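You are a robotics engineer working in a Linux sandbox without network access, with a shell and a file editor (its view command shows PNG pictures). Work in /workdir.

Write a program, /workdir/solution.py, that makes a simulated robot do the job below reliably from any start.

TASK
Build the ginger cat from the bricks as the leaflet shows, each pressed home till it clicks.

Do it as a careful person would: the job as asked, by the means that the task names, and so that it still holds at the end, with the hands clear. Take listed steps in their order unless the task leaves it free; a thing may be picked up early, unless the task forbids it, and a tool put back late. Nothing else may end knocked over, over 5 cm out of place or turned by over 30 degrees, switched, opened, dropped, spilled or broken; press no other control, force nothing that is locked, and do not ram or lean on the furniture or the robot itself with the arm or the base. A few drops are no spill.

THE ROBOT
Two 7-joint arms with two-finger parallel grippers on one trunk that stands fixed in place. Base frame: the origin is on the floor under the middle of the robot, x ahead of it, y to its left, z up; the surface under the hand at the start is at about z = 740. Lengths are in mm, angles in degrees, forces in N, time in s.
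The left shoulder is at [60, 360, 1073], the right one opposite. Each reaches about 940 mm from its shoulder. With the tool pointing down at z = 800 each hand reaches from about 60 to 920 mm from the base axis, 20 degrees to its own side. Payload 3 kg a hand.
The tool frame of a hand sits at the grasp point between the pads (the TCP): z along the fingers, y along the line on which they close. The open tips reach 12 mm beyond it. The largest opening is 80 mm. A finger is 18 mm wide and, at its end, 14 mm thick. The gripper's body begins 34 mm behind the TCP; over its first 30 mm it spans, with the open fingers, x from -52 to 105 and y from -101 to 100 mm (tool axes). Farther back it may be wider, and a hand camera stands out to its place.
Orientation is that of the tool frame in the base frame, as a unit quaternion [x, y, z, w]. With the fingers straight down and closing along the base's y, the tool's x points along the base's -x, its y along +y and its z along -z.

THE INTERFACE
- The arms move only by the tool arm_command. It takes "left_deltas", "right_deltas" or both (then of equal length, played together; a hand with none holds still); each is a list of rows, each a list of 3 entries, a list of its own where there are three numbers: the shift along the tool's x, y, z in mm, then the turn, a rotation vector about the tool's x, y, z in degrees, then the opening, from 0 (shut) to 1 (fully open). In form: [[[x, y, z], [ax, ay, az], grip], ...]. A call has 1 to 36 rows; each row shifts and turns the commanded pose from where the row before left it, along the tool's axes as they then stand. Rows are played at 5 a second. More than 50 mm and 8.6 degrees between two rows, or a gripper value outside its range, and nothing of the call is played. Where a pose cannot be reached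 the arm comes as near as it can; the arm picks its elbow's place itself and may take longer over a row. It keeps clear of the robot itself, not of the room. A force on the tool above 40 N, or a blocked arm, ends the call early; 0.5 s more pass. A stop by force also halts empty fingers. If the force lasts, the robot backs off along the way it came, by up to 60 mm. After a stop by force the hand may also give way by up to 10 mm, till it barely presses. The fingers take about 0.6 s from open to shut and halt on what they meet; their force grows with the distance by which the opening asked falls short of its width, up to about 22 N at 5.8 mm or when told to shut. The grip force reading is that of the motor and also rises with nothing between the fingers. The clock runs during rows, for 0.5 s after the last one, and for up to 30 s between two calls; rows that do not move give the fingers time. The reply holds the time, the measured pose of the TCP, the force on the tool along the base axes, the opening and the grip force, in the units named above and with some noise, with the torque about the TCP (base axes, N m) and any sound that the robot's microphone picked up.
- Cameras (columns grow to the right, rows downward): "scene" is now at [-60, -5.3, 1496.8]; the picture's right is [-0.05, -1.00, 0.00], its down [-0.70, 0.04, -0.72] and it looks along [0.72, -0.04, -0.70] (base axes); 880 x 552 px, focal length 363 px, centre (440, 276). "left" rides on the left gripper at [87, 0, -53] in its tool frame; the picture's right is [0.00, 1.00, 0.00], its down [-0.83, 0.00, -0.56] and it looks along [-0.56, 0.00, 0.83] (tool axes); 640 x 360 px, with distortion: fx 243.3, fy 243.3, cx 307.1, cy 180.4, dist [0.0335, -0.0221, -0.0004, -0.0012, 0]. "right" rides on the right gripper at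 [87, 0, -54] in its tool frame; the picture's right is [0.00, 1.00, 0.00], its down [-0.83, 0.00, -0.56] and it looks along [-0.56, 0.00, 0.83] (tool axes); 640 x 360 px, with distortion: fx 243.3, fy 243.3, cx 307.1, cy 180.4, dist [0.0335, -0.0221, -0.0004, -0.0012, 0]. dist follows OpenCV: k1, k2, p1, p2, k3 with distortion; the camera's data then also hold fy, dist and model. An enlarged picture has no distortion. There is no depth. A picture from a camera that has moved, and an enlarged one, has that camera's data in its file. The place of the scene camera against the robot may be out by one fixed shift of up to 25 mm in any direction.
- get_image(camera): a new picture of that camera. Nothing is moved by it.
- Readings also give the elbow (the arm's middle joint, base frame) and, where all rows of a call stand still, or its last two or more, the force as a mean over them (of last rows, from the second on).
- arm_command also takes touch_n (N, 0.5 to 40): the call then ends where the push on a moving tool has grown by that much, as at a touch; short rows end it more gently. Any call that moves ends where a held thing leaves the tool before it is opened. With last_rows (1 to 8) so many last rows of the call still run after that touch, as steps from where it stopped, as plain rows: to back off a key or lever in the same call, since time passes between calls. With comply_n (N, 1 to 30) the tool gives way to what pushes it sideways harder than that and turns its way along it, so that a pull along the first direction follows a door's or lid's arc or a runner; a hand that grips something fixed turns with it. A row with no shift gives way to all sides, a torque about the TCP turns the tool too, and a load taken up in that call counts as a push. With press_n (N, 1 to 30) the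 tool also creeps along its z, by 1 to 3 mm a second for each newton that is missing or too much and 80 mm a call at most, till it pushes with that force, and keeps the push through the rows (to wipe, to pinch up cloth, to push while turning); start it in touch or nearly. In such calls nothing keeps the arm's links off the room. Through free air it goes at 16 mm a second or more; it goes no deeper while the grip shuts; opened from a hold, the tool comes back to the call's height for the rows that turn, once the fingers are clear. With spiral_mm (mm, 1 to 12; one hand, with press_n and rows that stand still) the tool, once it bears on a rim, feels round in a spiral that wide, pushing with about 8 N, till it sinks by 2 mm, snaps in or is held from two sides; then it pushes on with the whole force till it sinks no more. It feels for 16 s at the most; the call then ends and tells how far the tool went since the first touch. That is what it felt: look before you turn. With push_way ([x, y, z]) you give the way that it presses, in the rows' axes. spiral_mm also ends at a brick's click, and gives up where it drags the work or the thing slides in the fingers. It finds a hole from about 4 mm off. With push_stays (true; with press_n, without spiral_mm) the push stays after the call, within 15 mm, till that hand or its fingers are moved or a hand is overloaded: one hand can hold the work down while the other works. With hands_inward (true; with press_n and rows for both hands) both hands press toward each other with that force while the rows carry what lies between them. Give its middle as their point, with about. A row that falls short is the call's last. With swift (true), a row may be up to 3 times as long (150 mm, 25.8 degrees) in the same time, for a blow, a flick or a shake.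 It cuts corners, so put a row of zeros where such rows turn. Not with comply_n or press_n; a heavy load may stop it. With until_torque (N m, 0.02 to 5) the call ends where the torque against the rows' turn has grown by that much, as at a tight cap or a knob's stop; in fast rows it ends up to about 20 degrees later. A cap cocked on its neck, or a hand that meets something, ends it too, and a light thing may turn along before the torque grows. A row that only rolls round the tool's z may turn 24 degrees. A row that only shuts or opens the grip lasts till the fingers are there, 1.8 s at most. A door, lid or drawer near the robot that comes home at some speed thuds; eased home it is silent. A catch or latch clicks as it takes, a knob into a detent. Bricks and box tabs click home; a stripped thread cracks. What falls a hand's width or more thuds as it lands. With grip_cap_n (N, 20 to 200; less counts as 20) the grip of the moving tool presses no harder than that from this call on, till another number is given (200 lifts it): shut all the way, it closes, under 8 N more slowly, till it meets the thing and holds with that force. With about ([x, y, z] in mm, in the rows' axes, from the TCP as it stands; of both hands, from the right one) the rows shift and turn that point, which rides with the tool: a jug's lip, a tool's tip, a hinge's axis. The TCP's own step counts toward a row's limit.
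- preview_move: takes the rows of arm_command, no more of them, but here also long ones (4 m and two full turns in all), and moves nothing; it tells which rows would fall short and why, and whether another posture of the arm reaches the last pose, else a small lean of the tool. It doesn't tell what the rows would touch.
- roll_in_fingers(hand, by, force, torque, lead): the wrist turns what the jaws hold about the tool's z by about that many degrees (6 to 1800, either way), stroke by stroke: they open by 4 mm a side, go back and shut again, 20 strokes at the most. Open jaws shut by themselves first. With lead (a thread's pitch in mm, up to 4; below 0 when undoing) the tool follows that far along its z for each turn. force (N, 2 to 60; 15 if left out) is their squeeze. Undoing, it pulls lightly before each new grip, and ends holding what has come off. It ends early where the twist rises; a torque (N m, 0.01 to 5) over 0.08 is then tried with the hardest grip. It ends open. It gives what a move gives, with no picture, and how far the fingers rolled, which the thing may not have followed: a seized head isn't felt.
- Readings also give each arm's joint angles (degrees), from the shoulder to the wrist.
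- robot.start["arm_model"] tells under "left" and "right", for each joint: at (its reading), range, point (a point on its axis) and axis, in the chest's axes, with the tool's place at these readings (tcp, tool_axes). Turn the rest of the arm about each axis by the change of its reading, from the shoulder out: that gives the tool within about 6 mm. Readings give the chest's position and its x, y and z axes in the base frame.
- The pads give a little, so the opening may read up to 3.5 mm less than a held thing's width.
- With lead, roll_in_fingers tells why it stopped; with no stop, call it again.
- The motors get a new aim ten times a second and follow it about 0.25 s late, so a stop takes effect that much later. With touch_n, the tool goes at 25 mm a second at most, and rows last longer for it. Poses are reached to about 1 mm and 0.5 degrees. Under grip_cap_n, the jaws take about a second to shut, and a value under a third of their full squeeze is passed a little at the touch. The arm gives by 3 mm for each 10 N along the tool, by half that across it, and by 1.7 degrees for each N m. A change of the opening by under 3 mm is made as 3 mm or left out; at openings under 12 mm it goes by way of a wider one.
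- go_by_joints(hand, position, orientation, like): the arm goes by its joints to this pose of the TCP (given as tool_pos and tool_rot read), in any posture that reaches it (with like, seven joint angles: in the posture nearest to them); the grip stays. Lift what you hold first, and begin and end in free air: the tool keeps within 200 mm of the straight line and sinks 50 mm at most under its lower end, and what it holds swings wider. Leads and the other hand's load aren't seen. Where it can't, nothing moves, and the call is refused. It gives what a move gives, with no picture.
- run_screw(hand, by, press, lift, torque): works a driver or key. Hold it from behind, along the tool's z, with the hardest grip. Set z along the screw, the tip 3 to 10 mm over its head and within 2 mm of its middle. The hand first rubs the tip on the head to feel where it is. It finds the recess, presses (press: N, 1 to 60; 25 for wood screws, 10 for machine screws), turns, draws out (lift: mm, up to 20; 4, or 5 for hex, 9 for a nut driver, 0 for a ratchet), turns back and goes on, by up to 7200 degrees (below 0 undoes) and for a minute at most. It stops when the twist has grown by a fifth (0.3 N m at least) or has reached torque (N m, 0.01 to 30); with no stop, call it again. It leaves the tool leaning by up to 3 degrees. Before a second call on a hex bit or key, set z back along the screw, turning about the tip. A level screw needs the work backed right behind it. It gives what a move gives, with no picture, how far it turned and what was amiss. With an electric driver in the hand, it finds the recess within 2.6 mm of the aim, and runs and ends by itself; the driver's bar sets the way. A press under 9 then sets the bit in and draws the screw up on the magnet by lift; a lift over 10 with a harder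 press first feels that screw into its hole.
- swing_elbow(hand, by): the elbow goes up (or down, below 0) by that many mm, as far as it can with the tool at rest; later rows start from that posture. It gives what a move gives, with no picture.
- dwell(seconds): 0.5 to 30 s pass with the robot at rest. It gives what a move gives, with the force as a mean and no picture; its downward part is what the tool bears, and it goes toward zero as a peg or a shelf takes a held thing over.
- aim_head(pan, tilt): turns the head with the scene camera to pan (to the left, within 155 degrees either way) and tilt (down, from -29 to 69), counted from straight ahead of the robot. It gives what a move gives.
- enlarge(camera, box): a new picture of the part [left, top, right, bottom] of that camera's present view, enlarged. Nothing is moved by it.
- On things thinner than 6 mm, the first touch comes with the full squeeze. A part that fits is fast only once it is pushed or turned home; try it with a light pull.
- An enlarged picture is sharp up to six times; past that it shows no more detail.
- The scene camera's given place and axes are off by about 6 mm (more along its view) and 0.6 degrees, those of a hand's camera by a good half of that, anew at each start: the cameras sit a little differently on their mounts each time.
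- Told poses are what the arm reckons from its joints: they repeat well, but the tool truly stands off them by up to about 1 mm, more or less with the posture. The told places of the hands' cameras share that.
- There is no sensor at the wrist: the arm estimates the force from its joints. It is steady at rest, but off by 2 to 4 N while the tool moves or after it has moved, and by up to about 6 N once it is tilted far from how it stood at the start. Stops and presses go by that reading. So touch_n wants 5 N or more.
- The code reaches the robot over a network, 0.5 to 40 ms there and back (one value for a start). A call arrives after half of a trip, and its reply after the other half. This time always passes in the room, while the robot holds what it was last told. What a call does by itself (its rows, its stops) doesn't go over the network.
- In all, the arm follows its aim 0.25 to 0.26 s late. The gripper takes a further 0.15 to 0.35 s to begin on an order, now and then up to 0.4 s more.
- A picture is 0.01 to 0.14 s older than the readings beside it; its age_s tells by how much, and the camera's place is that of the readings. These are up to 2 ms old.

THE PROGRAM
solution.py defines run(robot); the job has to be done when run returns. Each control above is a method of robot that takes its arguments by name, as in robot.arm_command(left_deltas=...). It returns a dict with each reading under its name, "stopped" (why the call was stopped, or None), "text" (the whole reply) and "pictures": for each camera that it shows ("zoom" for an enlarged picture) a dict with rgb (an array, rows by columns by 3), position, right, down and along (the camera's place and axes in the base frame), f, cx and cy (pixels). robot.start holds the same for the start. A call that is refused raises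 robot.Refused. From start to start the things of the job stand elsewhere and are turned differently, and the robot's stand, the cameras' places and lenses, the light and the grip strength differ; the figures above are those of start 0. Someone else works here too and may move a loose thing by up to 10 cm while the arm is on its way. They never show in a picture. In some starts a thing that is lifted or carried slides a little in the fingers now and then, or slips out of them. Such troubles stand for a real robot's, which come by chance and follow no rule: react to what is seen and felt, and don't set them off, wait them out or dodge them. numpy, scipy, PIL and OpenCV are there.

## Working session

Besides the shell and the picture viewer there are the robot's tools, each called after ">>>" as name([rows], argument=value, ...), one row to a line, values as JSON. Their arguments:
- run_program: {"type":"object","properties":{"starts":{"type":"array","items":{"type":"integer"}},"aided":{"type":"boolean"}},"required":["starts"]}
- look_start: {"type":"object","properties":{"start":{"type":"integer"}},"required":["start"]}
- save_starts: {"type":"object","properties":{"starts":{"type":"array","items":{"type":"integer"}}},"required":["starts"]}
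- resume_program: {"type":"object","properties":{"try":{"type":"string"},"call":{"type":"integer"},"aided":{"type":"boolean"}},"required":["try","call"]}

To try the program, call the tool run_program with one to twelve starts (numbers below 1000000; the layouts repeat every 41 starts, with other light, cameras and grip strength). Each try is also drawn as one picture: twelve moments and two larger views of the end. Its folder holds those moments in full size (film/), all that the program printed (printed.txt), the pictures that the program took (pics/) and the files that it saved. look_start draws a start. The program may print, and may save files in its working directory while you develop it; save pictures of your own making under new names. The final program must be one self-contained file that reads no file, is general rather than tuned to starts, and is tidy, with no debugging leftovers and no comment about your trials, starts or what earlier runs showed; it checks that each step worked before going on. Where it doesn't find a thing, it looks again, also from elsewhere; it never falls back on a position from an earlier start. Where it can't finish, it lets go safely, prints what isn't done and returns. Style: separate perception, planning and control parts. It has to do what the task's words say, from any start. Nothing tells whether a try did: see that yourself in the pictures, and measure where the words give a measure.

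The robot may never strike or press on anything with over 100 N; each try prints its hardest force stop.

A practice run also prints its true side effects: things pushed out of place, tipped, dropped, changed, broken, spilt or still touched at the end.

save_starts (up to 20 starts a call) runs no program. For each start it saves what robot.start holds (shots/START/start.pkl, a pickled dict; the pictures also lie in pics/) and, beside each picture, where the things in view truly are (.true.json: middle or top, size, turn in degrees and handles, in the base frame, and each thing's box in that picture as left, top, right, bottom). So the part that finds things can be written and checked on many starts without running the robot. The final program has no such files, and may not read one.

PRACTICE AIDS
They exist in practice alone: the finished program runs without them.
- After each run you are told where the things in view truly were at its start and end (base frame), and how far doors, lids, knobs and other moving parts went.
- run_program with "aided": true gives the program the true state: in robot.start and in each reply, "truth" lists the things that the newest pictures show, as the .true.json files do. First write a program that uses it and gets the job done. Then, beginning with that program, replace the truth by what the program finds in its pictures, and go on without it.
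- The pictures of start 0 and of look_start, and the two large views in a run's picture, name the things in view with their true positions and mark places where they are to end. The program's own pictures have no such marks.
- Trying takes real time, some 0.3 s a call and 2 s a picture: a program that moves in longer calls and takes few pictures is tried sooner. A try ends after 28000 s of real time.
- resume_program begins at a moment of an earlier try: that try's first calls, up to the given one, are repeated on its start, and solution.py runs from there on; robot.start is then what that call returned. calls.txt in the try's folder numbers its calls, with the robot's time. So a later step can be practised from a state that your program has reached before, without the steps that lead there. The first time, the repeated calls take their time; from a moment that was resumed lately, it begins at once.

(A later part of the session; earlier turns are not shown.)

```bash
cd /workdir && cat src/a_head.py src/b_geometry.py
```

```text
"""Builds the leaflet's ginger cat on the green base plate.

Parts of this file: geometry and the leaflet's model, perception, planning, control, the job.
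Lengths are in mm, angles in degrees, forces in N. Poses are 4 x 4 matrices in the base frame.
"""
import copy
import itertools
from collections import Counter
from contextlib import suppress
from dataclasses import dataclass, replace
from functools import lru_cache, partial

import cv2
import numpy as np
from scipy.optimize import least_squares
from scipy.spatial import ConvexHull
from scipy.spatial.transform import Rotation


# ======================================================================================
# Geometry
# ======================================================================================

UP = np.array([0, 0, 1.0])


def shift(x=0.0, y=0.0, z=0.0):
    pose = np.eye(4)
    pose[:3, 3] = x, y, z
    return pose


def turn(x=0.0, y=0.0, z=0.0):
    """The turn by a rotation vector."""
    pose = np.eye(4)
    pose[:3, :3] = Rotation.from_rotvec([x, y, z], degrees=True).as_matrix()
    return pose


def from_vector(six):
    return shift(*six[:3]) @ turn(*six[3:])


def to_vector(pose):
    return np.r_[pose[:3, 3], Rotation.from_matrix(pose[:3, :3]).as_rotvec(degrees=True)]


def level_pose(x, y, z, yaw):
    return shift(x, y, z) @ turn(z=yaw)


def inverse(pose):
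    return np.linalg.inv(pose)


def apply(pose, points):
    return np.asarray(points, float) @ pose[:3, :3].T + pose[:3, 3]


def swing(first, second):
    """The rotation vector that turns one direction into another."""
    axis = np.cross(first, second)
    size = np.linalg.norm(axis)
    return axis / max(size, 1e-9) * np.degrees(np.arctan2(size, np.dot(first, second)))


def tilt_of(pose):
    return np.degrees(np.arccos(np.clip(pose[2, 2], -1, 1)))


def heading(vector):
    return np.degrees(np.arctan2(vector[1], vector[0]))


def yaw_of(pose):
    return heading(pose[:, 0])


def wrap(angle, period=360.0):
    return (angle + period / 2) % period - period / 2


def gap(first, second):
    """The level distance between two poses."""
    return float(np.linalg.norm(first[:2, 3] - second[:2, 3]))


def box(xs, ys, zs):
    return np.array(list(itertools.product(xs, ys, zs)), float)


def square(reach, zs=(0,)):
    return box((-reach, reach), (-reach, reach), zs)


class Solid:
    """A convex body, given by its corners."""

    def __init__(self, corners, planes=None):
        self.corners = np.asarray(corners, float)
        if planes is None:
            planes = np.unique(ConvexHull(self.corners).equations.round(6), axis=0)
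        self.planes = planes

    def moved(self, pose):
        return Solid(apply(pose, self.corners), self.planes @ inverse(pose))

    def heights(self, points):
        """How far each point lies outside each face."""
        return points @ self.planes[:, :3].T + self.planes[:, 3]

    def distance(self, points):
        """A lower bound of each point's distance from the body; below 0 inside it."""
        return self.heights(points).max(axis=-1)

    def hides(self, points, eye, skin=0.15):
        """Which points have this body between them and the eye."""
        start = self.heights(points) + skin
        rate = self.heights(eye) + skin - start
        crossing = -start / np.where(np.abs(rate) < 1e-9, 1e-9, rate)
        enters = np.where(rate < 0, crossing, 0.0).max(axis=1)
        leaves = np.where(rate >= 0, crossing, 1.0).min(axis=1)
        return np.maximum(enters, 0.0) < np.minimum(leaves, 1.0)

    def edges(self):
        """Each edge as its two ends and the normals of its two faces."""
        on_face = np.abs(self.heights(self.corners)) < 1e-3
        for i, j in itertools.combinations(range(len(self.corners)), 2):
            faces = np.flatnonzero(on_face[i] & on_face[j])
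            if len(faces) == 2:
                yield self.corners[i], self.corners[j], *self.planes[faces, :3]


# ======================================================================================
# The bricks and the leaflet's model
# ======================================================================================

TABLE_Z = 740.0
PITCH = 16.0
BRICK = 19.2
FLAT = 6.4
STUD_HEIGHT = 4.2
STUD_RADIUS = 4.6
HOLE_RADIUS = 2.87
SLOPE_LIP = 6.7
WALL = 3.1
TUBE_RADII = (4.5, 6.5)


@dataclass(frozen=True)
class Kind:
    """A sort of piece. Its frame lies in the middle of its underside, x along the cat."""
    colour: str
    form: str
    columns: int
    rows: int = 2
    bevel: float = 0.25

    def __str__(self):
        return "{} {}x{} {}".format(self.colour, *sorted((self.rows, self.columns)), self.form)

    @property
    def height(self):
        return BRICK if self.form in ("brick", "slope") else FLAT

    @property
    def half(self):
        return np.array([self.columns, self.rows]) * PITCH / 2 - self.bevel

    @property
    def period(self):
        """The smallest turn after which the piece looks the same."""
        return 360 if self.form == "slope" else 90 if self.columns == self.rows else 180

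    @property
    @lru_cache(maxsize=None)
    def body(self):
        x, y = self.half
        if self.form != "slope":
            return Solid(box((-x, x), (-y, y), (0, self.height)))
        side = [(-x, 0), (x, 0), (x, SLOPE_LIP), (0, BRICK), (-x, BRICK)]
        return Solid([(along, across, up) for along, up in side for across in (-y, y)])

    @property
    @lru_cache(maxsize=None)
    def bounds(self):
        """The box round the piece and its studs."""
        x, y = self.half
        return Solid(box((-x, x), (-y, y), (0, self.height + (self.form != "tile") * STUD_HEIGHT)))

    def face_under(self, pose):
        """The normal of the face on which the piece comes to rest if it is let go at this pose."""
        centre = np.array([-2.5 * (self.form == "slope"), 0, 0.6 * self.height])
        normals, depths, down = self.body.planes[:, :3], -self.body.heights(centre), -pose[2, :3]
        for _ in range(2):
            down = normals[np.argmax(normals @ down / depths)]
        return down

    @property
    def studs(self):
        """The foot of each stud."""
        columns = {"tile": 0, "slope": 1}.get(self.form, self.columns)
        xs = (np.arange(columns) - (self.columns - 1) / 2) * PITCH
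        ys = (np.arange(self.rows) - (self.rows - 1) / 2) * PITCH
        return box(xs, ys, [self.height]).reshape(-1, 3)


BASE = Kind("green", "plate", 10, 6, 0.0)


@dataclass(frozen=True)
class Step:
    """One piece of the leaflet: its first column on the base, and how high it stands on it.

    grip_at: where along it the fingers take it, over the studs that it goes on and off its neighbour.
    beside: on which side along the cat it has a neighbour by then.
    """
    number: int
    kind: Kind
    column: int
    bricks_below: int
    flats_below: int = 0
    yaw: int = 0
    grip_at: float = 0.0
    beside: int = 0

    @property
    def seat(self):
        """The piece's pose in the frame of the base."""
        along = (self.column + (self.kind.columns - BASE.columns) / 2) * PITCH
        up = self.bricks_below * BRICK + (1 + self.flats_below) * FLAT
        return level_pose(along, 0, up, self.yaw)


STEPS = (
    Step(2, Kind("white", "brick", 2), 2, 0),
    Step(2, Kind("white", "brick", 2), 6, 0),
    Step(3, Kind("orange", "brick", 2), 2, 1),
    Step(3, Kind("orange", "brick", 2), 6, 1),
    Step(4, Kind("orange", "brick", 6), 2, 2),
    Step(5, Kind("white", "brick", 2), 6, 3),
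    Step(5, Kind("brown", "brick", 2), 4, 3, beside=1),
    Step(5, Kind("orange", "brick", 3), 1, 3, grip_at=8, beside=1),
    Step(6, Kind("red", "plate", 2), 6, 4),
    Step(6, Kind("orange", "tile", 2), 3, 4),
    Step(7, Kind("white", "brick", 4), 5, 4, 1),
    Step(7, Kind("brown", "brick", 1), 1, 4),
    Step(8, Kind("orange", "brick", 2), 6, 5, 1),
    Step(8, Kind("orange", "brick", 1), 1, 5),
    Step(9, Kind("green", "brick", 1), 5, 5, 1, grip_at=-3.5, beside=1),
    Step(9, Kind("green", "brick", 1), 8, 5, 1, grip_at=3.5, beside=-1),
    Step(9, Kind("white", "brick", 1), 1, 6),
    Step(10, Kind("orange", "plate", 4), 5, 6, 1),
    Step(11, Kind("orange", "slope", 2), 5, 6, 2),
    Step(11, Kind("orange", "slope", 2), 7, 6, 2, yaw=180, beside=-1),
)
KINDS = tuple(dict.fromkeys(step.kind for step in STEPS))


def studs_under(step):
    """How many studs a piece goes on."""
    studs = np.vstack([apply(seat, kind.studs) for kind, seat in cat_parts(STEPS.index(step))])
    return int((step.kind.body.moved(step.seat).distance(studs + [0, 0, 1]) < 0).sum())


def cat_parts(count):
    """The base and the first so many pieces, each as its kind and its pose on the base."""
    return [(BASE, np.eye(4))] + [(step.kind, step.seat) for step in STEPS[:count]]


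# The leaflet is an A3 sheet on a stand. Its frame lies in the middle of its foot, x to the back.
SHEET = turn(y=28)
SHEET_SIZE = ((-211, 211), (0, 300))
SHEET_PLAN_VIEW = ((-179, -63), (10, 79))
LEAFLET_STAND = Solid(np.vstack([apply(SHEET, box([-4], (-216, 216), (-3, 305))),
                                 box([200], (-216, 216), (-1, 270))]))


# ======================================================================================
# The robot's shape and reach
# ======================================================================================

SHOULDER = {"left": np.array([60, 360, 1073.0]), "right": np.array([60, -360, 1073.0])}
OUTWARD = {"left": 1, "right": -1}
ARM_LENGTH = 719.0
WRIST_BACK, WRIST_ASIDE = 207.0, 88.0
DOWN = turn(y=180)
TIP = 12.4
WIDEST = 80.0

# Balls round the gripper's body, its connector, its camera and the wrist: x, y, z, radius.
HAND_BALLS = np.array(
    [(0, y, -53, 25) for y in range(-84, 85, 14)] + [(0, y, -85, 36) for y in range(-72, 73, 24)]
    + [(-40, y, z, 24) for y in (-5, 5) for z in (-56, -72)] + [(90, 0, -67, 29), (55, 0, -80, 18)]
    + [(0, 0, -140, 55), (0, 0, -200, 55), (0, -70, -135, 32)], float)


@lru_cache(maxsize=None)
def finger_solids(opening):
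    """The two fingers in the tool frame, each as its padded end and its slanting shank."""
    solids = []
    for side in (-1, 1):
        def across(*ys):
            return side * (opening / 2 + np.array(ys))
        solids.append(Solid(box((-9, 9), across(0, 15), (-6, TIP))))
        solids.append(Solid(np.vstack([box((-9, 9), across(9, 15), [-6]),
                                       box((-10.5, 10.5), across(11, 26), (-23, -34))])))
    return solids


def tool_pose(position, yaw, lean=(0, 0)):
    """The fingers down, turned by yaw about the upright, then leant by a level rotation vector."""
    return shift(*position) @ turn(*lean) @ turn(z=yaw) @ DOWN


def tool_numbers(pose, side):
    """Position, yaw and lean of a tool pose; the yaw lies within the turn that this wrist makes."""
    lean, middle = swing(-UP, pose[:3, 2])[:2], -54 * OUTWARD[side]
    return np.r_[pose[:3, 3], middle + wrap(yaw_of(turn(*-lean) @ pose @ DOWN) - middle), lean]


def tool_path(start, goal, side, shares):
    """Poses on the way between two tool poses."""
    first, last = tool_numbers(start, side), tool_numbers(goal, side)
    steps = [first + share * (last - first) for share in shares]
    return [tool_pose(step[:3], step[3], step[4:]) for step in steps]


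def wrist_of(pose, side):
    foot = pose[:3, 3] - WRIST_BACK * pose[:3, 2]
    aside = SHOULDER[side] - foot
    aside -= (aside @ pose[:3, 2]) * pose[:3, 2]
    return foot + WRIST_ASIDE * aside / np.linalg.norm(aside)


def outward(pose, side):
    """The level direction from an arm's shoulder to a pose."""
    out = pose[:2, 3] - SHOULDER[side][:2]
    return out / np.linalg.norm(out)


def reach_left(pose, side):
    """How much farther the arm could stretch at this pose; below 0 if the wrist cannot take it."""
    out = outward(pose, side)
    twist = (heading(out) - tool_numbers(pose, side)[3]) * OUTWARD[side]
    if not -105 < twist < 197 or pose[:2, 2] @ out > 0.7:
        return -np.inf
    return ARM_LENGTH - np.linalg.norm(wrist_of(pose, side) - SHOULDER[side])
```

```bash
cd /workdir && cat src/g_plan.py
```

```text
# ======================================================================================
# Planning: clearances and grasps
# ======================================================================================

APPROACH = 70.0
PAD_MIDDLE = 3.3
FORCE_PER_STUD = 2.4
HARDEST = 30.0
LOW_TIPS, HIGH_TIPS = 1.2, 6.5
PITCHES = (0, -15, 15, -26, 25, 33, -34, 40, -42)


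def edge_balls(solids, spacing, radius):
    """Balls along the edges of these bodies."""
    points = [np.linspace(start, end, int(np.linalg.norm(end - start) / spacing) + 2)
              for solid in solids for start, end, _, _ in solid.edges()]
    return np.insert(np.unique(np.vstack(points).round(3), axis=0), 3, radius, axis=1)


@lru_cache(maxsize=None)
def hand_balls(opening):
    return np.vstack([edge_balls(finger_solids(opening), 5, 1.0), HAND_BALLS])


@lru_cache(maxsize=None)
def piece_balls(kind):
    return edge_balls([kind.bounds], 8, 0.0)


def moved_balls(pose, balls):
    return np.column_stack([apply(pose, balls[:, :3]), balls[:, 3]])


def lowest(balls):
    return (balls[:, 2] - balls[:, 3]).min()


class Room:
    """Tells how far the robot keeps from a set of obstacles."""

    def __init__(self, solids):
        most = max(len(solid.planes) for solid in solids)
        self.planes = np.array([np.resize(solid.planes, (most, 4)) for solid in solids])

    def distances(self, points):
        return (self.planes[..., :3] @ points.T + self.planes[..., 3:]).max(axis=1).min(axis=0)

    def clearance(self, balls):
        return (self.distances(balls[:, :3]) - balls[:, 3]).min()

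    def for_arm(self, side, tool, opening):
        """The clearance of fingers, gripper, wrist and forearm, also from the table top."""
        wrist = wrist_of(tool, side)
        forearm = [[*wrist + share * (SHOULDER[side] - wrist), 68] for share in (0, 0.1, 0.2, 0.3)]
        balls = np.vstack([moved_balls(tool, hand_balls(opening)), forearm])
        return min(self.clearance(balls), lowest(balls[balls[:, 3] > 5]) - TABLE_Z)

    def for_approach(self, side, tool, opening):
        """The clearance on the way in along the fingers; below 0 also if that is out of reach."""
        least = np.inf if min(reach_left(tool @ shift(z=-back), side) for back in (0, APPROACH)) > 6 else -np.inf
        for back in (0, 20, APPROACH):
            if least > 0:
                least = min(least, self.for_arm(side, tool @ shift(z=-back), opening))
        return least


@dataclass
class Grasp:
    """A way to take a piece, or with no width to push it. hold: the piece's pose in the tool frame."""
    side: str
    tool: np.ndarray
    hold: np.ndarray
    width: float
    cost: float
    opening: float = 0.0


def fitted(grasp, room):
    """The grasp with an opening that keeps clear of the neighbours, or None."""
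    for spare, cost in ((12, 0), (6, 8)) if grasp.width else ((0, 0),):
        opening = round(grasp.width + spare)
        clearance = room.for_approach(grasp.side, grasp.tool, opening)
        if clearance > 0.1:
            return replace(grasp, opening=opening, cost=grasp.cost + cost + 2 * max(0, 4 - clearance))
    return None


def building_grasps(piece, step):
    """The grasps from which the right hand can set a piece on the cat.

    The fingers close across the cat, with the camera on the side of its head.
    """
    kind = piece.kind
    tips = HIGH_TIPS if kind.height == BRICK else LOW_TIPS
    hold = inverse(turn(z=180 - step.yaw) @ shift(-step.grip_at, 0, tips + TIP) @ DOWN)
    for yaw in range(0, 360, kind.period) if piece.standing else ():
        tool = piece.pose @ turn(z=yaw) @ inverse(hold)
        yield Grasp("right", tool, hold, 2 * kind.half[1], abs(tool_numbers(tool, "right")[3] - 60) / 40)


def fingers_have_room(step, hold):
    """Whether the fingers stay off the neighbour and off what lies under a piece that they hold so."""
    corners = apply(turn(z=step.yaw) @ inverse(hold), finger_solids(0)[0].corners)
    floor = -0.6 if step.bricks_below else STUD_HEIGHT
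    return corners[:, 2].min() > floor and (corners[:, 0] * step.beside).max() < step.kind.half[0] + 0.5


def touched_hold(hold, rise):
    """A seen hold, moved along the camera's ray so that it agrees with the piece resting on the studs."""
    error = np.clip(STUD_HEIGHT - 0.25 - rise, -1, 1)
    return shift(0.9 * error, 0, -error) @ hold


def fingertips_on(step):
    """The tool's pose, in a piece's frame, with the shut fingers on the part of its top that bears on studs."""
    kind = step.kind
    along, up = (6.5, kind.height) if kind.form == "slope" else (step.grip_at, kind.bounds.corners[:, 2].max())
    return shift(along, 0, up + TIP) @ turn(z=180 - step.yaw) @ DOWN


def press_forces(step):
    """The force that presses a piece home, and the most that is tried. The narrow ones stand on overhangs."""
    force = FORCE_PER_STUD * studs_under(step) + 4
    return force, force + 2 if step.kind.columns == 1 else min(force + 12, HARDEST)


def level_axes(piece):
    """The headings of those of a piece's axes that lie about level, both ways; at least of one."""
    slopes = np.abs(piece.pose[2, :3])
    axes = piece.pose[:3, :3].T[slopes <= max(0.45, slopes.min())]
    return [heading(axis * way) for axis in axes for way in (1, -1)]


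def lifted_to(tool, height):
    """The shift that brings the lowest corner of the fingers to this height."""
    return shift(z=height - apply(tool, finger_solids(0)[0].corners)[:, 2].min())


def plain_grasps(piece, skews=(0,), shares=(0, -0.2, 0.2), pitches=PITCHES):
    """The grasps of either hand on a piece, however it lies. Taken askew, it turns as the fingers shut."""
    corners = piece.corners
    middle = apply(piece.pose, piece.kind.body.corners).mean(axis=0)
    for closing, skew in itertools.product(level_axes(piece), skews):
        frame = shift(*middle) @ turn(z=closing + skew - 90)
        length, width, _ = np.ptp(apply(inverse(frame), corners), axis=0)
        for pitch, share, rise in itertools.product(pitches, shares, (0, 6)) if width + 12 <= WIDEST else ():
            tool = frame @ shift(x=share * length) @ DOWN @ turn(y=pitch) @ shift(z=-PAD_MIDDLE)
            tool = shift(z=max(lifted_to(tool, corners[:, 2].min() + LOW_TIPS)[2, 3], 0) + rise) @ tool
            hold = inverse(tool) @ piece.pose
            if piece.kind.body.distance(apply(inverse(hold), [0, 0, PAD_MIDDLE])) < 7.5:
                cost = 0.5 * abs(pitch) + 0.6 * abs(share) * length + 0.1 * width + rise + 0.5 * abs(skew)
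                yield from (Grasp(side, tool, hold, width, cost) for side in SHOULDER)


def strained_grasps(piece):
    """Grasps for a piece at the very end of the reach: askew, or by its end."""
    return plain_grasps(piece, (0, -12, 12, -24, 24), (0, -0.2, 0.2, -0.36, 0.36), (-26, 25, 33, 40))


def fingertip_poses(piece, way):
    """Hands, poses of their fingertips over a piece, and costs, for moving it on this heading."""
    frame = shift(*piece.corners.mean(axis=0)) @ turn(z=way)
    width = np.ptp(apply(inverse(frame), piece.corners)[:, 1])
    for yaw, pitch, share in itertools.product(range(0, 360, 30), PITCHES, (0, -0.25, 0.25)):
        tool = frame @ shift(y=share * width) @ turn(z=yaw) @ DOWN @ turn(y=pitch) @ shift(9 * np.sign(pitch), 0, -TIP)
        cost = 0.3 * abs(pitch) + 60 * abs(share) + 8 * bool(yaw % 90)
        yield from ((side, tool, cost) for side in SHOULDER if reach_left(tool, side) > 0)


def pushes(piece, way):
    """Poses of the shut fingers behind a piece, from which they push it on this heading."""
    heights, own = piece.corners[:, 2], Room([piece.bounds])
    back = shift(*apply(turn(z=way), [-3, 0, 0]))
    for side, tool, cost in fingertip_poses(piece, way):
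        tool = lifted_to(tool, max(heights.max() - 11, heights.min() + 2)) @ tool
        while own.clearance(moved_balls(tool, hand_balls(0))) < 2:
            tool, cost = back @ tool, cost + 0.6
        yield Grasp(side, tool, None, 0, cost)


def drags(piece, way):
    """Poses of the shut fingers bearing on a piece's top, from which they draw it on this heading."""
    for side, tool, cost in fingertip_poses(piece, way):
        yield Grasp(side, lifted_to(tool, piece.corners[:, 2].max() - 2.8) @ tool, None, 0, cost)


def upright_before(tool, side):
    """An easy pose over the table, from which the hand can lean into this one."""
    place = SHOULDER[side][:2] + 620 * outward(tool, side)
    return tool_pose((*place, TABLE_Z + 190), tool_numbers(tool, side)[3])


def remoteness(pose):
    return min(gap(pose, shift(*shoulder)) for shoulder in SHOULDER.values())


def turns_needed(kind, pose):
    """How many turns it takes to stand a piece up that is let go at this pose.

    A flat one does not stay on its edge, and the longest cannot be taken by its ends.
    """
    _, across, up = kind.face_under(pose)
    awkward = kind.height == FLAT or abs(across) > 0.9 and 2 * kind.half[0] + 12 > WIDEST
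    return 0 if up < -0.9 else 2 if up > 0.5 or awkward else 1


@dataclass
class Release:
    """A way to let a piece go: the tool's pose over the origin, and the turns still needed on average."""
    pitch: float
    tool: np.ndarray
    turns: float
    cost: float


@lru_cache(maxsize=4096)
def releases(kind, hold):
    """The ways to let go of a piece that is held so; the hand's body stays over the table."""
    options = []
    for pitch in PITCHES + (48, 58, 69, 80, 90):
        tool = DOWN @ turn(y=pitch)
        pose = tool @ np.reshape(hold, (4, 4))
        touching = -apply(pose, piece_model(kind).corners)[:, 2].min()
        height = max(4 - lowest(moved_balls(tool, HAND_BALLS)), lifted_to(tool, 0.9)[2, 3], touching)
        fall, rocking = height - touching, np.linalg.norm(swing(-pose[2, :3], kind.face_under(pose)))
        turns = np.mean([turns_needed(kind, turn(y=error * (10 + fall / 4)) @ pose) for error in (-1, 0, 1)])
        cost = 100 * turns + 1.5 * fall + 0.4 * rocking
        options.append(Release(pitch, shift(z=TABLE_Z + height + 0.3) @ tool, turns, cost))
    return options


def rights(release, piece):
    return release.turns < turns_needed(piece.kind, piece.pose) - 0.5


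def attempt(release, piece):
    """What makes two tries at standing a piece up the same."""
    return piece.kind, turns_needed(piece.kind, piece.pose), release.pitch


# ======================================================================================
# Planning: what to do next
# ======================================================================================

@dataclass
class Move:
    """A piece is added to the cat, or carried or pushed till the tool is at the pose end."""
    action: str
    piece: Piece
    grasp: Grasp
    end: np.ndarray = None


class Planner:
    """Chooses moves, free places and ways from what is known of the table."""

    def __init__(self, table):
        self.table = table
        self.ground = None
        self.spots = None
        self.failed = []
        self.tried = Counter()
        self.crowded = None

    def mark_out_ground(self):
        """Pieces are set down only among the places where things lay, so surely on the table."""
        places = [piece.pose[:2, 3] for piece in self.table.pieces]
        places = np.vstack([*places, apply(self.table.base, square(110))[:, :2]])
        self.ground = Solid([(*place, TABLE_Z + up) for place in places for up in (-99, 99)])
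        grid = box(*map(np.arange, places.min(axis=0), places.max(axis=0), (15, 15)), [TABLE_Z + 3])
        self.spots = grid[self.ground.distance(grid) < 0]

    def due(self, kind):
        """The last step for which a piece of this kind is wanted."""
        return max(index for index, step in enumerate(STEPS) if step.kind == kind)

    def usable(self, grasps, room):
        """Those of these grasps that have room and have not failed before, the plainest first."""
        for grasp in sorted(grasps, key=lambda grasp: grasp.cost):
            if not any(np.abs(to_vector(inverse(tool) @ grasp.tool)).max() < 5 for tool in self.failed):
                yield from filter(None, [fitted(grasp, room)])

    def letting_go(self, piece, grasp):
        """The way to let a piece go: gently, as near to upright as can be, and in a way not tried yet."""
        options = releases(piece.kind, tuple(grasp.hold.round(3).ravel()))
        options = [release for release in options if rights(release, piece)] or options
        return min(options, key=lambda release: release.cost + 150 * self.tried[attempt(release, piece)])

    def righting_grasps(self, piece):
        """The grasps from which a fallen piece can be let go nearer to upright."""
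        for grasp in () if piece.standing else plain_grasps(piece, shares=(0, -0.2, 0.2, -0.33, 0.33)):
            release = reach_left(grasp.tool, grasp.side) > 6 and self.letting_go(piece, grasp)
            if release and rights(release, piece):
                yield replace(grasp, cost=grasp.cost + 4 * release.cost)

    def note_righting(self, move):
        self.tried[attempt(self.letting_go(move.piece, move.grasp), move.piece)] += 1

    def best_building_grasp(self, piece, index, room):
        grasps = self.usable(building_grasps(piece, STEPS[index]), room)
        return min(grasps, key=lambda grasp: grasp.cost, default=None)

    def add(self, piece):
        """The move that adds this piece to the cat straight from where it lies, or None."""
        if piece.kind == STEPS[self.table.built].kind:
            grasp = self.best_building_grasp(piece, self.table.built, Room(self.table.obstacles(piece)))
            return grasp and Move("add", piece, grasp)
        return None

    def free_spots(self, piece, room):
        """The spots within the right hand's reach with room round this piece, near and roomy ones first."""
        free = room.distances(self.spots) - piece.radius
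        cost = np.linalg.norm(self.spots - piece.pose[:3, 3], axis=1) - 8 * np.minimum(free, 35)
        if not piece.standing:
            cost += 4 * np.maximum(self.ground.distance(self.spots), -60)
        good = (free > 8) & (np.linalg.norm(self.spots - SHOULDER["right"], axis=1) < 840)
        if self.crowded is not None and self.crowded.kind != piece.kind:
            good &= np.linalg.norm(self.spots - self.crowded.pose[:3, 3], axis=1) > 140
        return [self.spots[index, :2] for index in np.argsort(cost) if good[index]]

    def lies_well(self, piece, index, room):
        """Whether a piece can be taken from where it lies: for building, or to be turned further."""
        if not piece.standing:
            easy = (grasp for grasp in self.righting_grasps(piece) if reach_left(grasp.tool, grasp.side) > 20)
            return any(self.usable(easy, room))
        grasp = self.best_building_grasp(piece, index, room)
        return grasp is not None and grasp.cost < 5

    def set_down(self, piece, grasps):
        """The carry by one of these grasps to where the piece lies well, or None."""
        index = self.table.built if piece.kind == STEPS[self.table.built].kind else self.due(piece.kind)
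        room, later = (Room(self.table.obstacles(piece, count)) for count in (None, max(index, self.table.built)))
        ways = [(grasp, self.letting_go(piece, grasp).tool) for grasp in grasps]
        spots = self.free_spots(piece, room) if grasps else []
        for spot in spots[:20] + spots[20::8]:
            for change, (grasp, release) in itertools.product(sorted(range(-150, 181, 30), key=abs), ways):
                let_go = turn(z=tool_numbers(grasp.tool, grasp.side)[3] + change) @ release
                end = shift(*spot - apply(let_go @ grasp.hold, piece_model(piece.kind).middle)[:2]) @ let_go
                if (room.for_approach(grasp.side, end, grasp.opening) > 2.5
                        and self.lies_well(settled(piece.kind, end @ grasp.hold), index, later)):
                    return Move("carry", piece, grasp, end)
        return None

    def carry(self, piece, grasps_of=plain_grasps):
        grasps = [grasp for grasp in grasps_of(piece) if reach_left(grasp.tool, grasp.side) > 0]
        grasps = itertools.islice(self.usable(grasps, Room(self.table.obstacles(piece))), 12)
        return self.set_down(piece, sorted(grasps, key=lambda grasp: grasp.cost)[:6])

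    def push(self, piece, starts_of=pushes):
        """The shortest push to where the piece can be taken, else one that brings it nearer, else None."""
        room = Room(self.table.obstacles(piece))
        balls = moved_balls(piece.pose, piece_balls(piece.kind))
        needed = min(2.0, room.clearance(balls) - 1)
        headings = [axis + change for axis in level_axes(piece)[:1] for change in range(0, 360, 90)]
        ways = {way: list(itertools.islice(self.usable(starts_of(piece, way), room), 12)) for way in headings}
        best, nearest = None, remoteness(piece.pose) - 12
        for distance, way in itertools.product(range(10, 131, 10), headings):
            travel = shift(*apply(turn(z=way), [distance, 0, 0]))
            moved = Piece(piece.kind, travel @ piece.pose)
            free = room.clearance(moved_balls(travel, balls)) > needed and self.ground.distance(moved.pose[:3, 3]) < 25
            ways[way] = [start for start in ways[way]
                         if free and room.for_approach(start.side, travel @ start.tool, 0) > 1]
            if ways[way] and distance > 10:
                move = Move("push", piece, ways[way][0], travel @ ways[way][0].tool)
                easy = (grasp for grasp in plain_grasps(moved, shares=[0]) if reach_left(grasp.tool, grasp.side) > 20)
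                if any(self.usable(easy, room)):
                    return move
                if remoteness(moved.pose) < nearest:
                    best, nearest = move, remoteness(moved.pose)
        return best

    def move_for(self, *pieces):
        """The plainest move that can be made with any of these pieces, or None."""
        plans = (self.add, partial(self.carry, grasps_of=self.righting_grasps), self.carry, self.push,
                 partial(self.carry, grasps_of=strained_grasps), partial(self.push, starts_of=drags))
        return next(filter(None, (plan(piece) for plan in plans for piece in pieces)), None)

    def walled_in(self, piece):
        """Whether the cat will have grown too tall beside this piece by the time it is wanted."""
        room = Room(self.table.cat(self.due(piece.kind)))
        grasps = plain_grasps(piece, shares=[0], pitches=(0, -15, 15))
        return gap(piece.pose, self.table.base) < 240 and not any(self.usable(grasps, room))

    def next_move(self):
        """First fallen and walled-in pieces, then the leaflet's next one, or else what lies in its way."""
        table, wanted = self.table, STEPS[self.table.built].kind
        self.crowded = None
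        pieces = sorted(table.pieces, key=lambda piece: gap(piece.pose, table.base))
        alike = [piece for piece in pieces if piece.kind == wanted]
        move = self.move_for(*(piece for piece in pieces if not piece.standing))
        move = move or self.move_for(*filter(self.walled_in, pieces))
        move = move or self.move_for(*alike)
        for self.crowded in () if move else alike:
            near = [piece for piece in pieces if 0 < gap(piece.pose, self.crowded.pose) < 135]
            move = self.move_for(*sorted(near, key=lambda piece: gap(piece.pose, self.crowded.pose)))
            if move:
                break
        if not move:
            raise Trouble(("there is no way to take the {}" if alike else "no {} is in sight").format(wanted))
        return move

    def press(self, step):
        """A hand and the pose in which its shut fingers bear on a piece of the cat, or None."""
        table = self.table
        top = table.base @ step.seat @ fingertips_on(step)
        level = step.kind.bounds.moved(table.base @ step.seat).corners[:, 2].max()
        higher = [solid for solid in table.obstacles() if solid.corners[:, 2].max() > level + 1.5]
        room = Room(higher + table.cat(0))
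        poses = ((side, top @ turn(z=yaw)) for side in ("right", "left") for yaw in (0, 180))
        return next((pose for pose in poses if room.for_approach(*pose, 0) > 0.1), None)

    def search_places(self):
        """Places from round which all of the ground can be seen, those near the cat first."""
        low, high = self.spots.min(axis=0)[:2] + 60, self.spots.max(axis=0)[:2] - 60
        places = box(*map(np.linspace, low, high, np.ceil((high - low) / 220).astype(int) + 1), [TABLE_Z])
        return sorted(places, key=lambda place: gap(shift(*place), self.table.base))

    def stands(self, place):
        """Hands and poses from which their camera sees a place: from the front, and from either side."""
        room = Room(self.table.obstacles())
        side = "left" if place[1] > 120 else "right"
        out = outward(shift(*place), side)
        for yaw in heading(out) + np.array([0, -80, 80]) * OUTWARD[side]:
            tools = [tool_pose((*place[:2] - back * out, TABLE_Z + height), yaw)
                     for height in range(110, 291, 30) for back in (0, 40, 80, 120)]
            good = (tool for tool in tools if reach_left(tool, side) > 10 and room.for_arm(side, tool, WIDEST) > 30)
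            yield from ((side, tool) for tool in itertools.islice(good, 1))

    def way(self, side, start, goal, opening, load=None):
        """Poses to pass on the way between two poses: no higher than the things between them ask."""
        room = Room(self.table.obstacles())
        margin = 30 if len(self.table.missing()) > (load is not None) else 12
        for height in np.arange(min(start[2, 3], goal[2, 3]), TABLE_Z + 330, 15):
            ends = [shift(z=max(height - pose[2, 3], 0)) @ pose for pose in (start, goal)]
            poses = tool_path(*ends, side, np.linspace(0, 1, 25))
            clear = np.array([room.for_arm(side, pose, opening) for pose in poses])
            if load is not None:
                clear = np.minimum(clear, [room.clearance(moved_balls(pose, load)) for pose in poses])
            if clear.min() >= max(min(margin, clear[0] - 1, clear[-1] - 1), 4):
                break
        return [*ends, goal]
```

```bash
cd /workdir && cat src/h_control.py; cat src/e_calib.py
```

```text
# ======================================================================================
# Control
# ======================================================================================

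TOUCH = 9.0
STIFFNESS = 1.75
OUTWARD_GIVE, OUTWARD_LEAN = 0.3, 0.035
RUB_DEPTH = 2.4
RUB_RADIUS = 1.6
GIVE_WHEN_CAUGHT = 0.25


class Arm:
    """One arm: its readings, the pose that it was last told to take, and its moves."""

    def __init__(self, robot, side):
        self.robot, self.side = robot, side
        self.clicks = self.pops = 0
        self.read(robot.start)
        self.aim, self.plain_joints = self.pose, self.joints
        self.opening = min(self.gap, WIDEST)

    def read(self, reply):
        self.pose = shift(*reply[self.side + "_tool_pos"])
        self.pose[:3, :3] = Rotation.from_quat(reply[self.side + "_tool_rot"]).as_matrix()
        self.force = np.array(reply.get(self.side + "_mean force", reply[self.side + "_force"]))
        self.gap = reply[self.side + "_opening"]
        self.joints = list(reply[self.side + "_joint angles"])
        self.stopped = reply.get("stopped")
        self.clicks += str(reply.get("heard")).count("click")
        self.pops += str(reply.get("heard")).count("pop")

    def rows(self, poses):
        """The argument that takes this arm through these poses, and the aim that it ends with."""
        rows, aim = [], self.aim
        for pose in poses:
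            change = to_vector(inverse(aim) @ pose).round(1)
            rows.append([change[:3].tolist(), change[3:].tolist(), round(self.opening / WIDEST, 2)])
            aim = aim @ from_vector(change)
        return {self.side + "_deltas": rows}, aim

    def reaches(self, goals):
        """Whether the robot's preview lets the arm go through these poses."""
        shares = np.linspace(0, 1, 36 // len(goals) + 1)[1:]
        legs = zip([self.aim] + goals, goals)
        rows, _ = self.rows([pose for start, goal in legs for pose in tool_path(start, goal, self.side, shares)])
        return "fall short" not in self.robot.preview_move(**rows)["text"]

    def play(self, poses, **options):
        """Plays a row for each pose. False if the arm was stopped or fell short on the way."""
        for first in range(0, len(poses), 36):
            rows, aim = self.rows(poses[first:first + 36])
            self.read(self.robot.arm_command(**rows, **options))
            error, load = to_vector(inverse(aim) @ self.pose), np.linalg.norm(self.force)
            if np.linalg.norm(error[:3]) > 5 + load or np.linalg.norm(error[3:]) > 3 + load / 5:
                self.stopped = self.stopped or "it fell short"
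            self.aim = self.pose if self.stopped else aim
            if self.stopped:
                return False
        return True

    def glide(self, goals, stride=40.0, **options):
        """Goes through these poses, each leg begun and ended gently. False if the arm was stopped."""
        poses, start = [], self.aim
        for goal in goals:
            change = tool_numbers(goal, self.side) - tool_numbers(start, self.side)
            count = max(np.linalg.norm(change[:3]) / stride, (abs(change[3]) + np.linalg.norm(change[4:])) / 8)
            if count > 1e-3:
                speeds = np.ones(int(np.ceil(count)) + 1)
                speeds[[0, -1]] = 0.5
                poses += tool_path(start, goal, self.side, np.cumsum(speeds) / speeds.sum())
            start = goal
        far = np.linalg.norm(start[:3, 3] - self.aim[:3, 3]) > 20
        arrived = self.play(poses + [start], **options)
        if arrived and far and not options:
            # The robot's own aim drifts from the sum of the rows; the measured pose shows by how much.
            self.aim = self.aim @ from_vector(0.35 * to_vector(inverse(self.aim) @ self.pose))
        return arrived

    def move(self, goals, stride=40.0):
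        if not self.glide(goals, stride):
            raise Trouble("the {} arm was stopped: {}".format(self.side, self.stopped))

    def raise_elbow(self):
        """Swings the elbow back up if it has wandered aside, where it could meet the room."""
        if abs(np.sin(np.radians(self.joints[1:3])).prod()) > 0.35:
            with suppress(self.robot.Refused):
                self.read(self.robot.swing_elbow(hand=self.side, by=300))
                self.aim = self.pose

    def untwist(self):
        """Brings the arm back to its plain posture if its upper arm or forearm has rolled over."""
        if max(abs(self.joints[2]), abs(self.joints[4])) > 90:
            quaternion = Rotation.from_matrix(self.aim[:3, :3]).as_quat()
            with suppress(self.robot.Refused):
                self.read(self.robot.go_by_joints(hand=self.side, position=self.aim[:3, 3].tolist(),
                                                  orientation=quaternion.tolist(), like=self.plain_joints))
                self.aim = self.pose

    def grip(self, opening):
        self.opening = opening
        self.play([self.aim] * 3)

    def pressing(self, pose, depth):
        """The aim that presses straight down at a pose, though the arm gives and leans outward under the load."""
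        out, place = np.r_[outward(pose, self.side), 0], pose[:3, 3]
        lean = turn(*OUTWARD_LEAN * depth * np.cross(UP, out))
        return shift(*place - depth * (UP + OUTWARD_GIVE * out)) @ lean @ shift(*-place) @ pose

    def rub(self, touch):
        """Bears lightly on what it touches at this pose and circles, so that a brick drops over the studs."""
        radii = RUB_RADIUS * np.r_[np.linspace(0, 1, 17), np.linspace(1, 0, 7), 0]
        angles = np.arange(len(radii)) * np.pi / 4
        centre = self.pressing(touch, RUB_DEPTH)
        down = tool_path(self.aim, shift(z=1) @ touch, self.side, (0.5, 1)) + [self.pressing(touch, 1)]
        circles = [shift(r * np.cos(angle), r * np.sin(angle)) @ centre for r, angle in zip(radii, angles)]
        if not self.play(down + circles):
            raise Trouble("the piece could not be laid on the studs: {}".format(self.stopped))

    def press(self, force, most):
        """Presses down, and harder up to the most if the work gives, till it clicks. Gives how far it sank.

        One more push follows the click, so that the piece sits deep.
        """
        clicks, height, sunk, home = self.clicks, self.pose[2, 3], 0.0, False
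        depth = height - self.aim[2, 3]
        touch, more = self.pressing(self.aim, -depth), np.clip((most - force) / 2, 1, 5)
        for _ in range(9):
            deeper = sunk + force / STIFFNESS
            depths = *np.linspace(depth, deeper, int(abs(deeper - depth) / 1.5) + 2)[1:], deeper, deeper
            sinking = np.minimum(depths, sunk + 1.5)
            if not self.play([self.pressing(shift(z=-down) @ touch, z - down) for z, down in zip(depths, sinking)]):
                raise Trouble("the press was stopped: {}".format(self.stopped))
            depth, before, sunk = deeper, sunk, height - self.pose[2, 3]
            stalled, bedded = sunk - before < 0.6, home
            home = self.clicks > clicks and (sunk > 2.2 or stalled)
            spent = force > 1.1 * most or self.force[2] > most - more
            if bedded if home else stalled and (sunk < GIVE_WHEN_CAUGHT or spent):
                break
            if (stalled or home) and not spent:
                force += more
        self.glide([shift(z=-0.3) @ self.pose], stride=6)
        return sunk


# ======================================================================================
# Perception: the cameras' true places
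# ======================================================================================

def solve_camera(sightings, doubt, base, base_doubt):
    """A camera's correction, the base's pose and the misfit, from where the base seemed to be.

    sightings: pairs of the camera's told pose and the base's pose in the camera's frame.
    doubt: how far the camera's place (mm) and axes (degrees) may be off.
    base, base_doubt: where the base is thought to be, and how far that may be off.
    """
    marks = box((-80, 80), (-48, 48), [FLAT])
    spreads = np.r_[np.repeat(doubt, 3), base_doubt, base_doubt, min(base_doubt, 1.0), base_doubt]

    def unpack(values):
        placed = level_pose(*base[:2, 3] + values[6:8], TABLE_Z + values[8], yaw_of(base) + values[9])
        return from_vector(values[:6]), placed

    def misfit(values):
        correction, placed = unpack(values)
        errors = [apply(told @ correction @ seen, marks) - apply(placed, marks) for told, seen in sightings]
        return np.r_[np.ravel(errors) / 0.5, values / spreads]

    solution = least_squares(misfit, np.zeros(10))
    return *unpack(solution.x), 0.5 * np.sqrt(np.mean(solution.fun[:-10] ** 2))


def facing_like(pose, reference):
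    """The bare base looks the same when turned half round; this picks the nearer of the two."""
    return pose if abs(wrap(yaw_of(pose) - yaw_of(reference))) < 90 else pose @ turn(z=180)
```

```bash
cd /workdir && cat src/i_job.py
```

```text
# ======================================================================================
# The job
# ======================================================================================

PATIENCE = 20
SEAT_TRIES = 5
BEFORE_SEAT = 70.0


class Builder:
    """Carries out the leaflet's steps, and checks each of them."""

    def __init__(self, robot):
        self.errors = Trouble, robot.Refused, np.linalg.LinAlgError, cv2.error
        self.table = Table()
        self.arms = {side: Arm(robot, side) for side in SHOULDER}
        self.sight = Sight(robot, self.arms, self.table)
        self.planner = Planner(self.table)
        self.carrying = None
        self.mended = 0
        self.doubts = []

    # ---- moving about

    def way_to(self, side, goal):
        arm, start, load = self.arms[side], self.arms[side].aim, None
        if self.table.base is None:
            return [goal]
        if self.carrying and self.carrying.grasp.side == side:
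            start = shift(z=20) @ start
            load = moved_balls(self.carrying.grasp.hold, piece_balls(self.carrying.piece.kind))
        return [start] + self.planner.way(side, start, goal, round(max(arm.opening, arm.gap)), load)

    def travel(self, side, goal):
        """Goes to a pose over what is in between; if the wrist cannot lean on that way, by an upright pose."""
        arm, stride = self.arms[side], 30 if self.carrying else 40
        way = self.way_to(side, goal)
        if tilt_of(goal @ DOWN) > 5 and not arm.reaches(way):
            arm.move(self.way_to(side, upright_before(goal, side)), stride)
            way = self.way_to(side, goal)
        arm.move(way, stride)

    def park(self, *sides):
        for side in sides:
            rest = tool_pose((570, 520 * OUTWARD[side], TABLE_Z + 240), 0)
            if gap(self.arms[side].aim, rest) > 5:
                self.arms[side].raise_elbow()
                self.travel(side, rest)
                self.arms[side].untwist()

    def use(self, side):
        """An arm, with the other one out of its way."""
        self.park("left" if side == "right" else "right")
        return self.arms[side]

    # ---- getting one's bearings

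    def find_work(self):
        """Finds the base and the leaflet roughly: with the scene camera, or else with a hand's."""
        base = leaflet = None
        self.park(*self.arms)
        for name in ("scene", "right", "left"):
            if name in self.arms:
                self.use(name)
                self.travel(name, tool_pose((520, 100 * OUTWARD[name], TABLE_Z + 260), 0) @ turn(y=-15))
            view = self.sight.overview(name)
            fit = find_base(view, 0, 30) if base is None else None
            if fit:
                base = level_pose(*view.on_level(view.project(fit.pose[:3, 3]), TABLE_Z), yaw_of(fit.pose))
            leaflet = leaflet or find_leaflet(view)
            if base is not None and leaflet:
                self.table.base, self.table.leaflet = facing_like(base, turn(z=-90)), shift(x=-25) @ leaflet.pose
                return
        raise Trouble("the base or the leaflet is not in sight")

    def calibrate_hand(self, side, stands, base_doubt):
        """Finds a hand camera's true place by looking at the bare base from several stands."""
        self.use(side)
        sightings = []
        for offset, yaw, pitch in stands:
            self.travel(side, tool_pose(self.table.base[:3, 3] + offset, yaw) @ turn(y=pitch))
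            sighting = self.sight.sight_base(side, 12 if sightings else 40, 10)
            if sighting:
                sightings.append(sighting)
                correction, base, misfit = solve_camera(sightings, (3.5, 0.4), self.table.base, base_doubt)
                if side == "right":
                    self.table.base, self.sight.corrections[side] = base, correction
        if len(sightings) < 3 or misfit > 0.8:
            raise Trouble("the base was not seen alike from all stands")
        self.sight.corrections[side] = correction

    def get_bearings(self):
        table, sight = self.table, self.sight
        self.find_work()
        self.calibrate_hand("right", [((-60, 0, 130), 0, 0), ((-50, 0, 115), 0, 25), ((-50, 0, 115), -50, 0),
                                      ((-40, -20, 115), 90, 20), ((-50, -20, 115), 150, 0)], 50)
        self.calibrate_hand("left", [((-110, 110, 130), yaw, 0) for yaw in (0, -50, -110)], 1.5)
        self.park("left")
        sighting = sight.sight_base("scene", 60, 30)
        if not sighting:
            raise Trouble("the scene camera does not see the base")
        sight.corrections["scene"] = solve_camera([sighting], (15, 0.6), table.base, 0.1)[0]
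        sight.survey()
        self.planner.mark_out_ground()
        self.search()

    # ---- finding pieces

    def seek(self, place):
        """Looks round a place with a hand's camera, from up to three sides, till no piece is missing."""
        place = np.r_[place[:2], TABLE_Z]
        for side, stand in self.planner.stands(place):
            arm = self.use(side)
            arm.raise_elbow()
            arm.opening = WIDEST
            self.travel(side, stand)
            self.sight.look_for_missing(side, place)
            if not self.table.missing():
                break

    def search(self):
        """Goes over the table with the hands' cameras while pieces are missing."""
        for place in self.planner.search_places():
            if self.table.missing():
                self.seek(place)

    def come_over(self, piece, grasp):
        """Brings the hand over a piece, and gives the piece as it lies now."""
        arm = self.use(grasp.side)
        arm.raise_elbow()
        arm.opening = max(grasp.opening, 28)
        self.travel(grasp.side, grasp.tool @ shift(z=-APPROACH))
        seen = self.sight.look_at_piece(grasp.side, piece)
        if seen is None:
            raise Trouble("the {} is no longer there".format(piece.kind), piece.pose[:3, 3])
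        return seen

    # ---- taking, carrying and pushing

    def back_out(self, arm, opening):
        arm.grip(opening)
        self.carrying = None
        arm.move([arm.aim @ shift(z=-APPROACH)], stride=20)

    def give_up_grasp(self, move, reason):
        self.back_out(self.arms[move.grasp.side], move.grasp.opening)
        self.table.pieces.remove(move.piece)
        raise Trouble("{} the {}".format(reason, move.piece.kind), move.piece.pose[:3, 3])

    def reach(self, move):
        """Brings the fingers down to a piece, ready to stop at a touch."""
        grasp, arm = move.grasp, self.use(move.grasp.side)
        arm.opening = grasp.opening
        self.travel(grasp.side, grasp.tool @ shift(z=-36))
        if not arm.glide([grasp.tool], stride=5, touch_n=TOUCH):
            self.give_up_grasp(move, "the fingers met something by")
        return arm

    def take(self, move):
        arm = self.reach(move)
        arm.grip(0)
        if not min(2 * move.piece.kind.half.min(), move.grasp.width) - 6 < arm.gap < move.grasp.width + 2:
            self.give_up_grasp(move, "the fingers missed")
        self.table.pieces.remove(move.piece)
        self.carrying = move

    def set_down(self, move):
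        arm, kind, goal = self.arms[move.grasp.side], move.piece.kind, move.end @ move.grasp.hold
        self.travel(arm.side, shift(z=32) @ move.end)
        arm.glide([move.end], stride=5, touch_n=TOUCH - 3)
        arm.grip(move.grasp.opening)
        self.carrying = None
        arm.move([shift(z=50) @ arm.aim], stride=15)
        if move.piece.standing:
            self.table.note([settled(kind, goal)])
        else:
            self.planner.note_righting(move)
            self.seek(goal[:3, 3])

    def carry(self, move):
        self.take(move)
        self.set_down(move)

    def push(self, move):
        arm = self.reach(move)
        travel = move.end[:3, 3] - move.grasp.tool[:3, 3]
        self.table.pieces.remove(move.piece)
        arm.glide([move.end], stride=5, touch_n=TOUCH)
        clear = shift(*-4 * travel / np.linalg.norm(travel)) @ arm.aim
        arm.move([clear, clear @ shift(z=-APPROACH)], stride=20)
        if not move.piece.standing:
            self.sight.follow_base(arm.side)
        self.seek(move.piece.pose[:3, 3] + travel)

    # ---- building

    def over_seat(self, step, hold, rise, aside=0.0, before=0.0):
        """The tool's pose with the piece over its seat: aside from its neighbour, before it toward the robot."""
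        return self.table.base @ shift(-aside * step.beside, -before, rise) @ step.seat @ inverse(hold)

    def checked(self, step, hold):
        """The hold, if the fingers can still set the piece on its seat."""
        if abs(2 * step.kind.half[1] - 0.5 - self.arms["right"].gap) > 3 or not fingers_have_room(step, hold):
            raise Trouble("the {} has slid too far in the fingers".format(step.kind))
        return hold

    def come_to_seat(self, step, hold):
        rise = max(12, 40 - step.seat[2, 3])
        self.travel("right", self.over_seat(step, hold, rise, 3, BEFORE_SEAT))
        hold = self.checked(step, self.sight.look_at_seat(step, hold))
        self.arms["right"].move([self.over_seat(step, hold, up, 3) for up in (rise, 12)], stride=14)
        return self.checked(step, self.sight.look_at_seat(step, hold))

    def work_on(self, step, hold):
        """Works the held piece on to its studs. True if it clicked there."""
        arm, (force, most) = self.arms["right"], press_forces(step)
        for failures in range(SEAT_TRIES):
            clicks = arm.clicks
            arm.rub(self.over_seat(step, hold, STUD_HEIGHT))
            sunk = arm.press(min(force + 3 * failures, most), most)
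            clicked = arm.clicks > clicks
            if clicked and sunk > 1.5:
                return True
            try:
                hold = self.sight.look_at_seat(step, hold)
            except Trouble:
                if clicked or sunk > 1.5:
                    return clicked
                raise
            rise = arm.pose[2, 3] - self.over_seat(step, hold, 0)[2, 3]
            if rise < 2:
                return clicked
            hold = touched_hold(self.checked(step, hold), rise)
            if failures < SEAT_TRIES - 1:
                arm.move([shift(z=2.5) @ arm.aim, self.over_seat(step, hold, STUD_HEIGHT + 2.5)], stride=4)
        raise Trouble("the {} does not go on its studs".format(step.kind))

    def has_caught(self, step, hold):
        """Whether the held piece sticks on the cat, so that the cat follows a small move aside."""
        arm = self.arms["right"]
        before = self.sight.off_seat(step, hold)
        aside = shift(*-4 * self.table.base[:3, 1]) @ arm.pose
        arm.move([shift(z=1.5) @ arm.pose, shift(z=1.5) @ aside], stride=2)
        caught = before - self.sight.off_seat(step, hold) < 2
        if caught:
            arm.move([aside])
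        return caught

    def seat(self, step, hold):
        """Puts the held piece on its studs, or raises Trouble with the piece free of them. True if it clicked."""
        try:
            return self.work_on(step, hold)
        except Trouble:
            if self.arms["right"].gap > 5 and self.has_caught(step, hold):
                return False
            raise

    def press_on_top(self, step):
        """Presses a piece that is on its studs with the shut fingers, if they reach it. True if it clicked."""
        pose = self.planner.press(step)
        if pose is None:
            return False
        arm, top, (force, most) = self.use(pose[0]), pose[1], press_forces(step)
        arm.opening, clicks = 0, arm.clicks
        self.travel(arm.side, shift(z=40) @ top)
        arm.move([shift(z=6) @ top], stride=10)
        arm.glide([top], stride=2, touch_n=5)
        arm.press(most, most + (most - force) / 2)
        arm.move([shift(z=40) @ top], stride=10)
        arm.grip(44)
        return arm.clicks > clicks

    def check_home(self, step, clicked):
        """Looks at a piece that was let go on its studs, and presses it again if it is not home."""
        if clicked and not self.sight.stands_proud(step):
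            return
        clicked = self.press_on_top(step) or clicked
        if not clicked or self.sight.stands_proud(step):
            self.doubts.append("the {} of step {} may not be home".format(step.kind, step.number))

    def open_joints(self):
        """How many joints were heard to pop open and not yet to close again."""
        return sum(arm.pops for arm in self.arms.values()) - self.mended

    def mend(self):
        """After a joint has popped open: presses on the wide pieces, the nearest first, till it clicks again."""
        built = STEPS[:self.table.built]
        nearest = sorted(built, key=lambda step: gap(step.seat, built[-1].seat))
        if not any(self.press_on_top(step) for step in nearest if step.kind.columns > 1):
            self.doubts.append("a joint was heard to open, and not to close again")
        self.mended += self.open_joints()

    def add(self, move):
        step, arm = STEPS[self.table.built], self.arms["right"]
        self.take(move)
        hold, clicks = self.come_to_seat(step, move.grasp.hold), arm.clicks
        clicked = self.seat(step, hold)
        self.table.built += 1
        self.carrying = None
        arm.grip(move.grasp.width + 12)
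        arm.glide([shift(z=45) @ arm.aim], stride=15)
        self.mended += np.clip(arm.clicks - clicks - 1, 0, self.open_joints())
        self.check_home(step, clicked)

    def advance(self):
        """Makes one move, after a close look at the piece that it is about."""
        move = self.planner.next_move()
        try:
            move = self.planner.move_for(self.come_over(move.piece, move.grasp))
            if move:
                {"add": self.add, "carry": self.carry, "push": self.push}[move.action](move)
        except Trouble:
            self.planner.failed.append(move.grasp.tool)
            raise

    # ---- troubles

    def empty_hand(self):
        """Sets down a piece that is still held: on a free spot, or failing that on whatever is under it.

        Gives the place round which to look for the piece, if it is not known where it lies.
        """
        move, arm = self.carrying, self.arms[self.carrying.grasp.side]
        arm.grip(0)
        piece = Piece(move.piece.kind, arm.pose @ move.grasp.hold)
        if arm.gap > 5 and move.action != "put back":
            self.carrying = back = Move("put back", piece, move.grasp, move.grasp.tool)
            self.set_down(self.planner.set_down(piece, [replace(move.grasp, tool=arm.pose)]) or back)
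            return None
        if arm.gap > 5:
            arm.glide([shift(z=TABLE_Z - piece.corners[:, 2].min()) @ arm.pose], stride=5, touch_n=TOUCH - 3)
        self.back_out(arm, move.grasp.opening)
        return piece.pose[:3, 3]

    def recover(self, place):
        """Empties the hand, and brings what is known of the table up to date."""
        if self.carrying:
            place = self.empty_hand()
        if place is not None:
            self.seek(place)
        if place is None or self.table.missing():
            self.park(*self.arms)
            self.sight.follow_base("scene")
            self.sight.survey()
            self.search()

    def build(self):
        """Goes on while there is progress. Gives the last trouble, if the cat was not finished."""
        trouble, pending, idle = None, False, 0
        while (self.table.built < len(STEPS) or self.open_joints()) and idle < PATIENCE:
            built = self.table.built
            try:
                if self.planner.ground is None:
                    idle += PATIENCE // 4
                    self.get_bearings()
                    idle = 0
                elif pending:
                    self.recover(getattr(trouble, "place", None))
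                elif self.open_joints():
                    self.mend()
                else:
                    self.advance()
                pending = False
            except self.errors as error:
                trouble, pending = error, True
            idle = 0 if self.table.built > built else idle + 1
        return trouble

    def finish(self):
        """Lets go of what is held, and takes both hands away from the work."""
        for _ in range(3):
            try:
                if self.carrying:
                    self.empty_hand()
                self.park(*self.arms)
                return
            except self.errors:
                continue


def run(robot):
    builder = Builder(robot)
    trouble = builder.build()
    builder.finish()
    left = STEPS[builder.table.built:]
    for doubt in builder.doubts:
        print("Not sure:", doubt)
    if left:
        print("Not done: {} pieces, from the {} of step {} on.".format(len(left), left[0].kind, left[0].number))
        print("Last trouble:", trouble or "the moves made no headway")
    else:
        print("The cat is built.")
```

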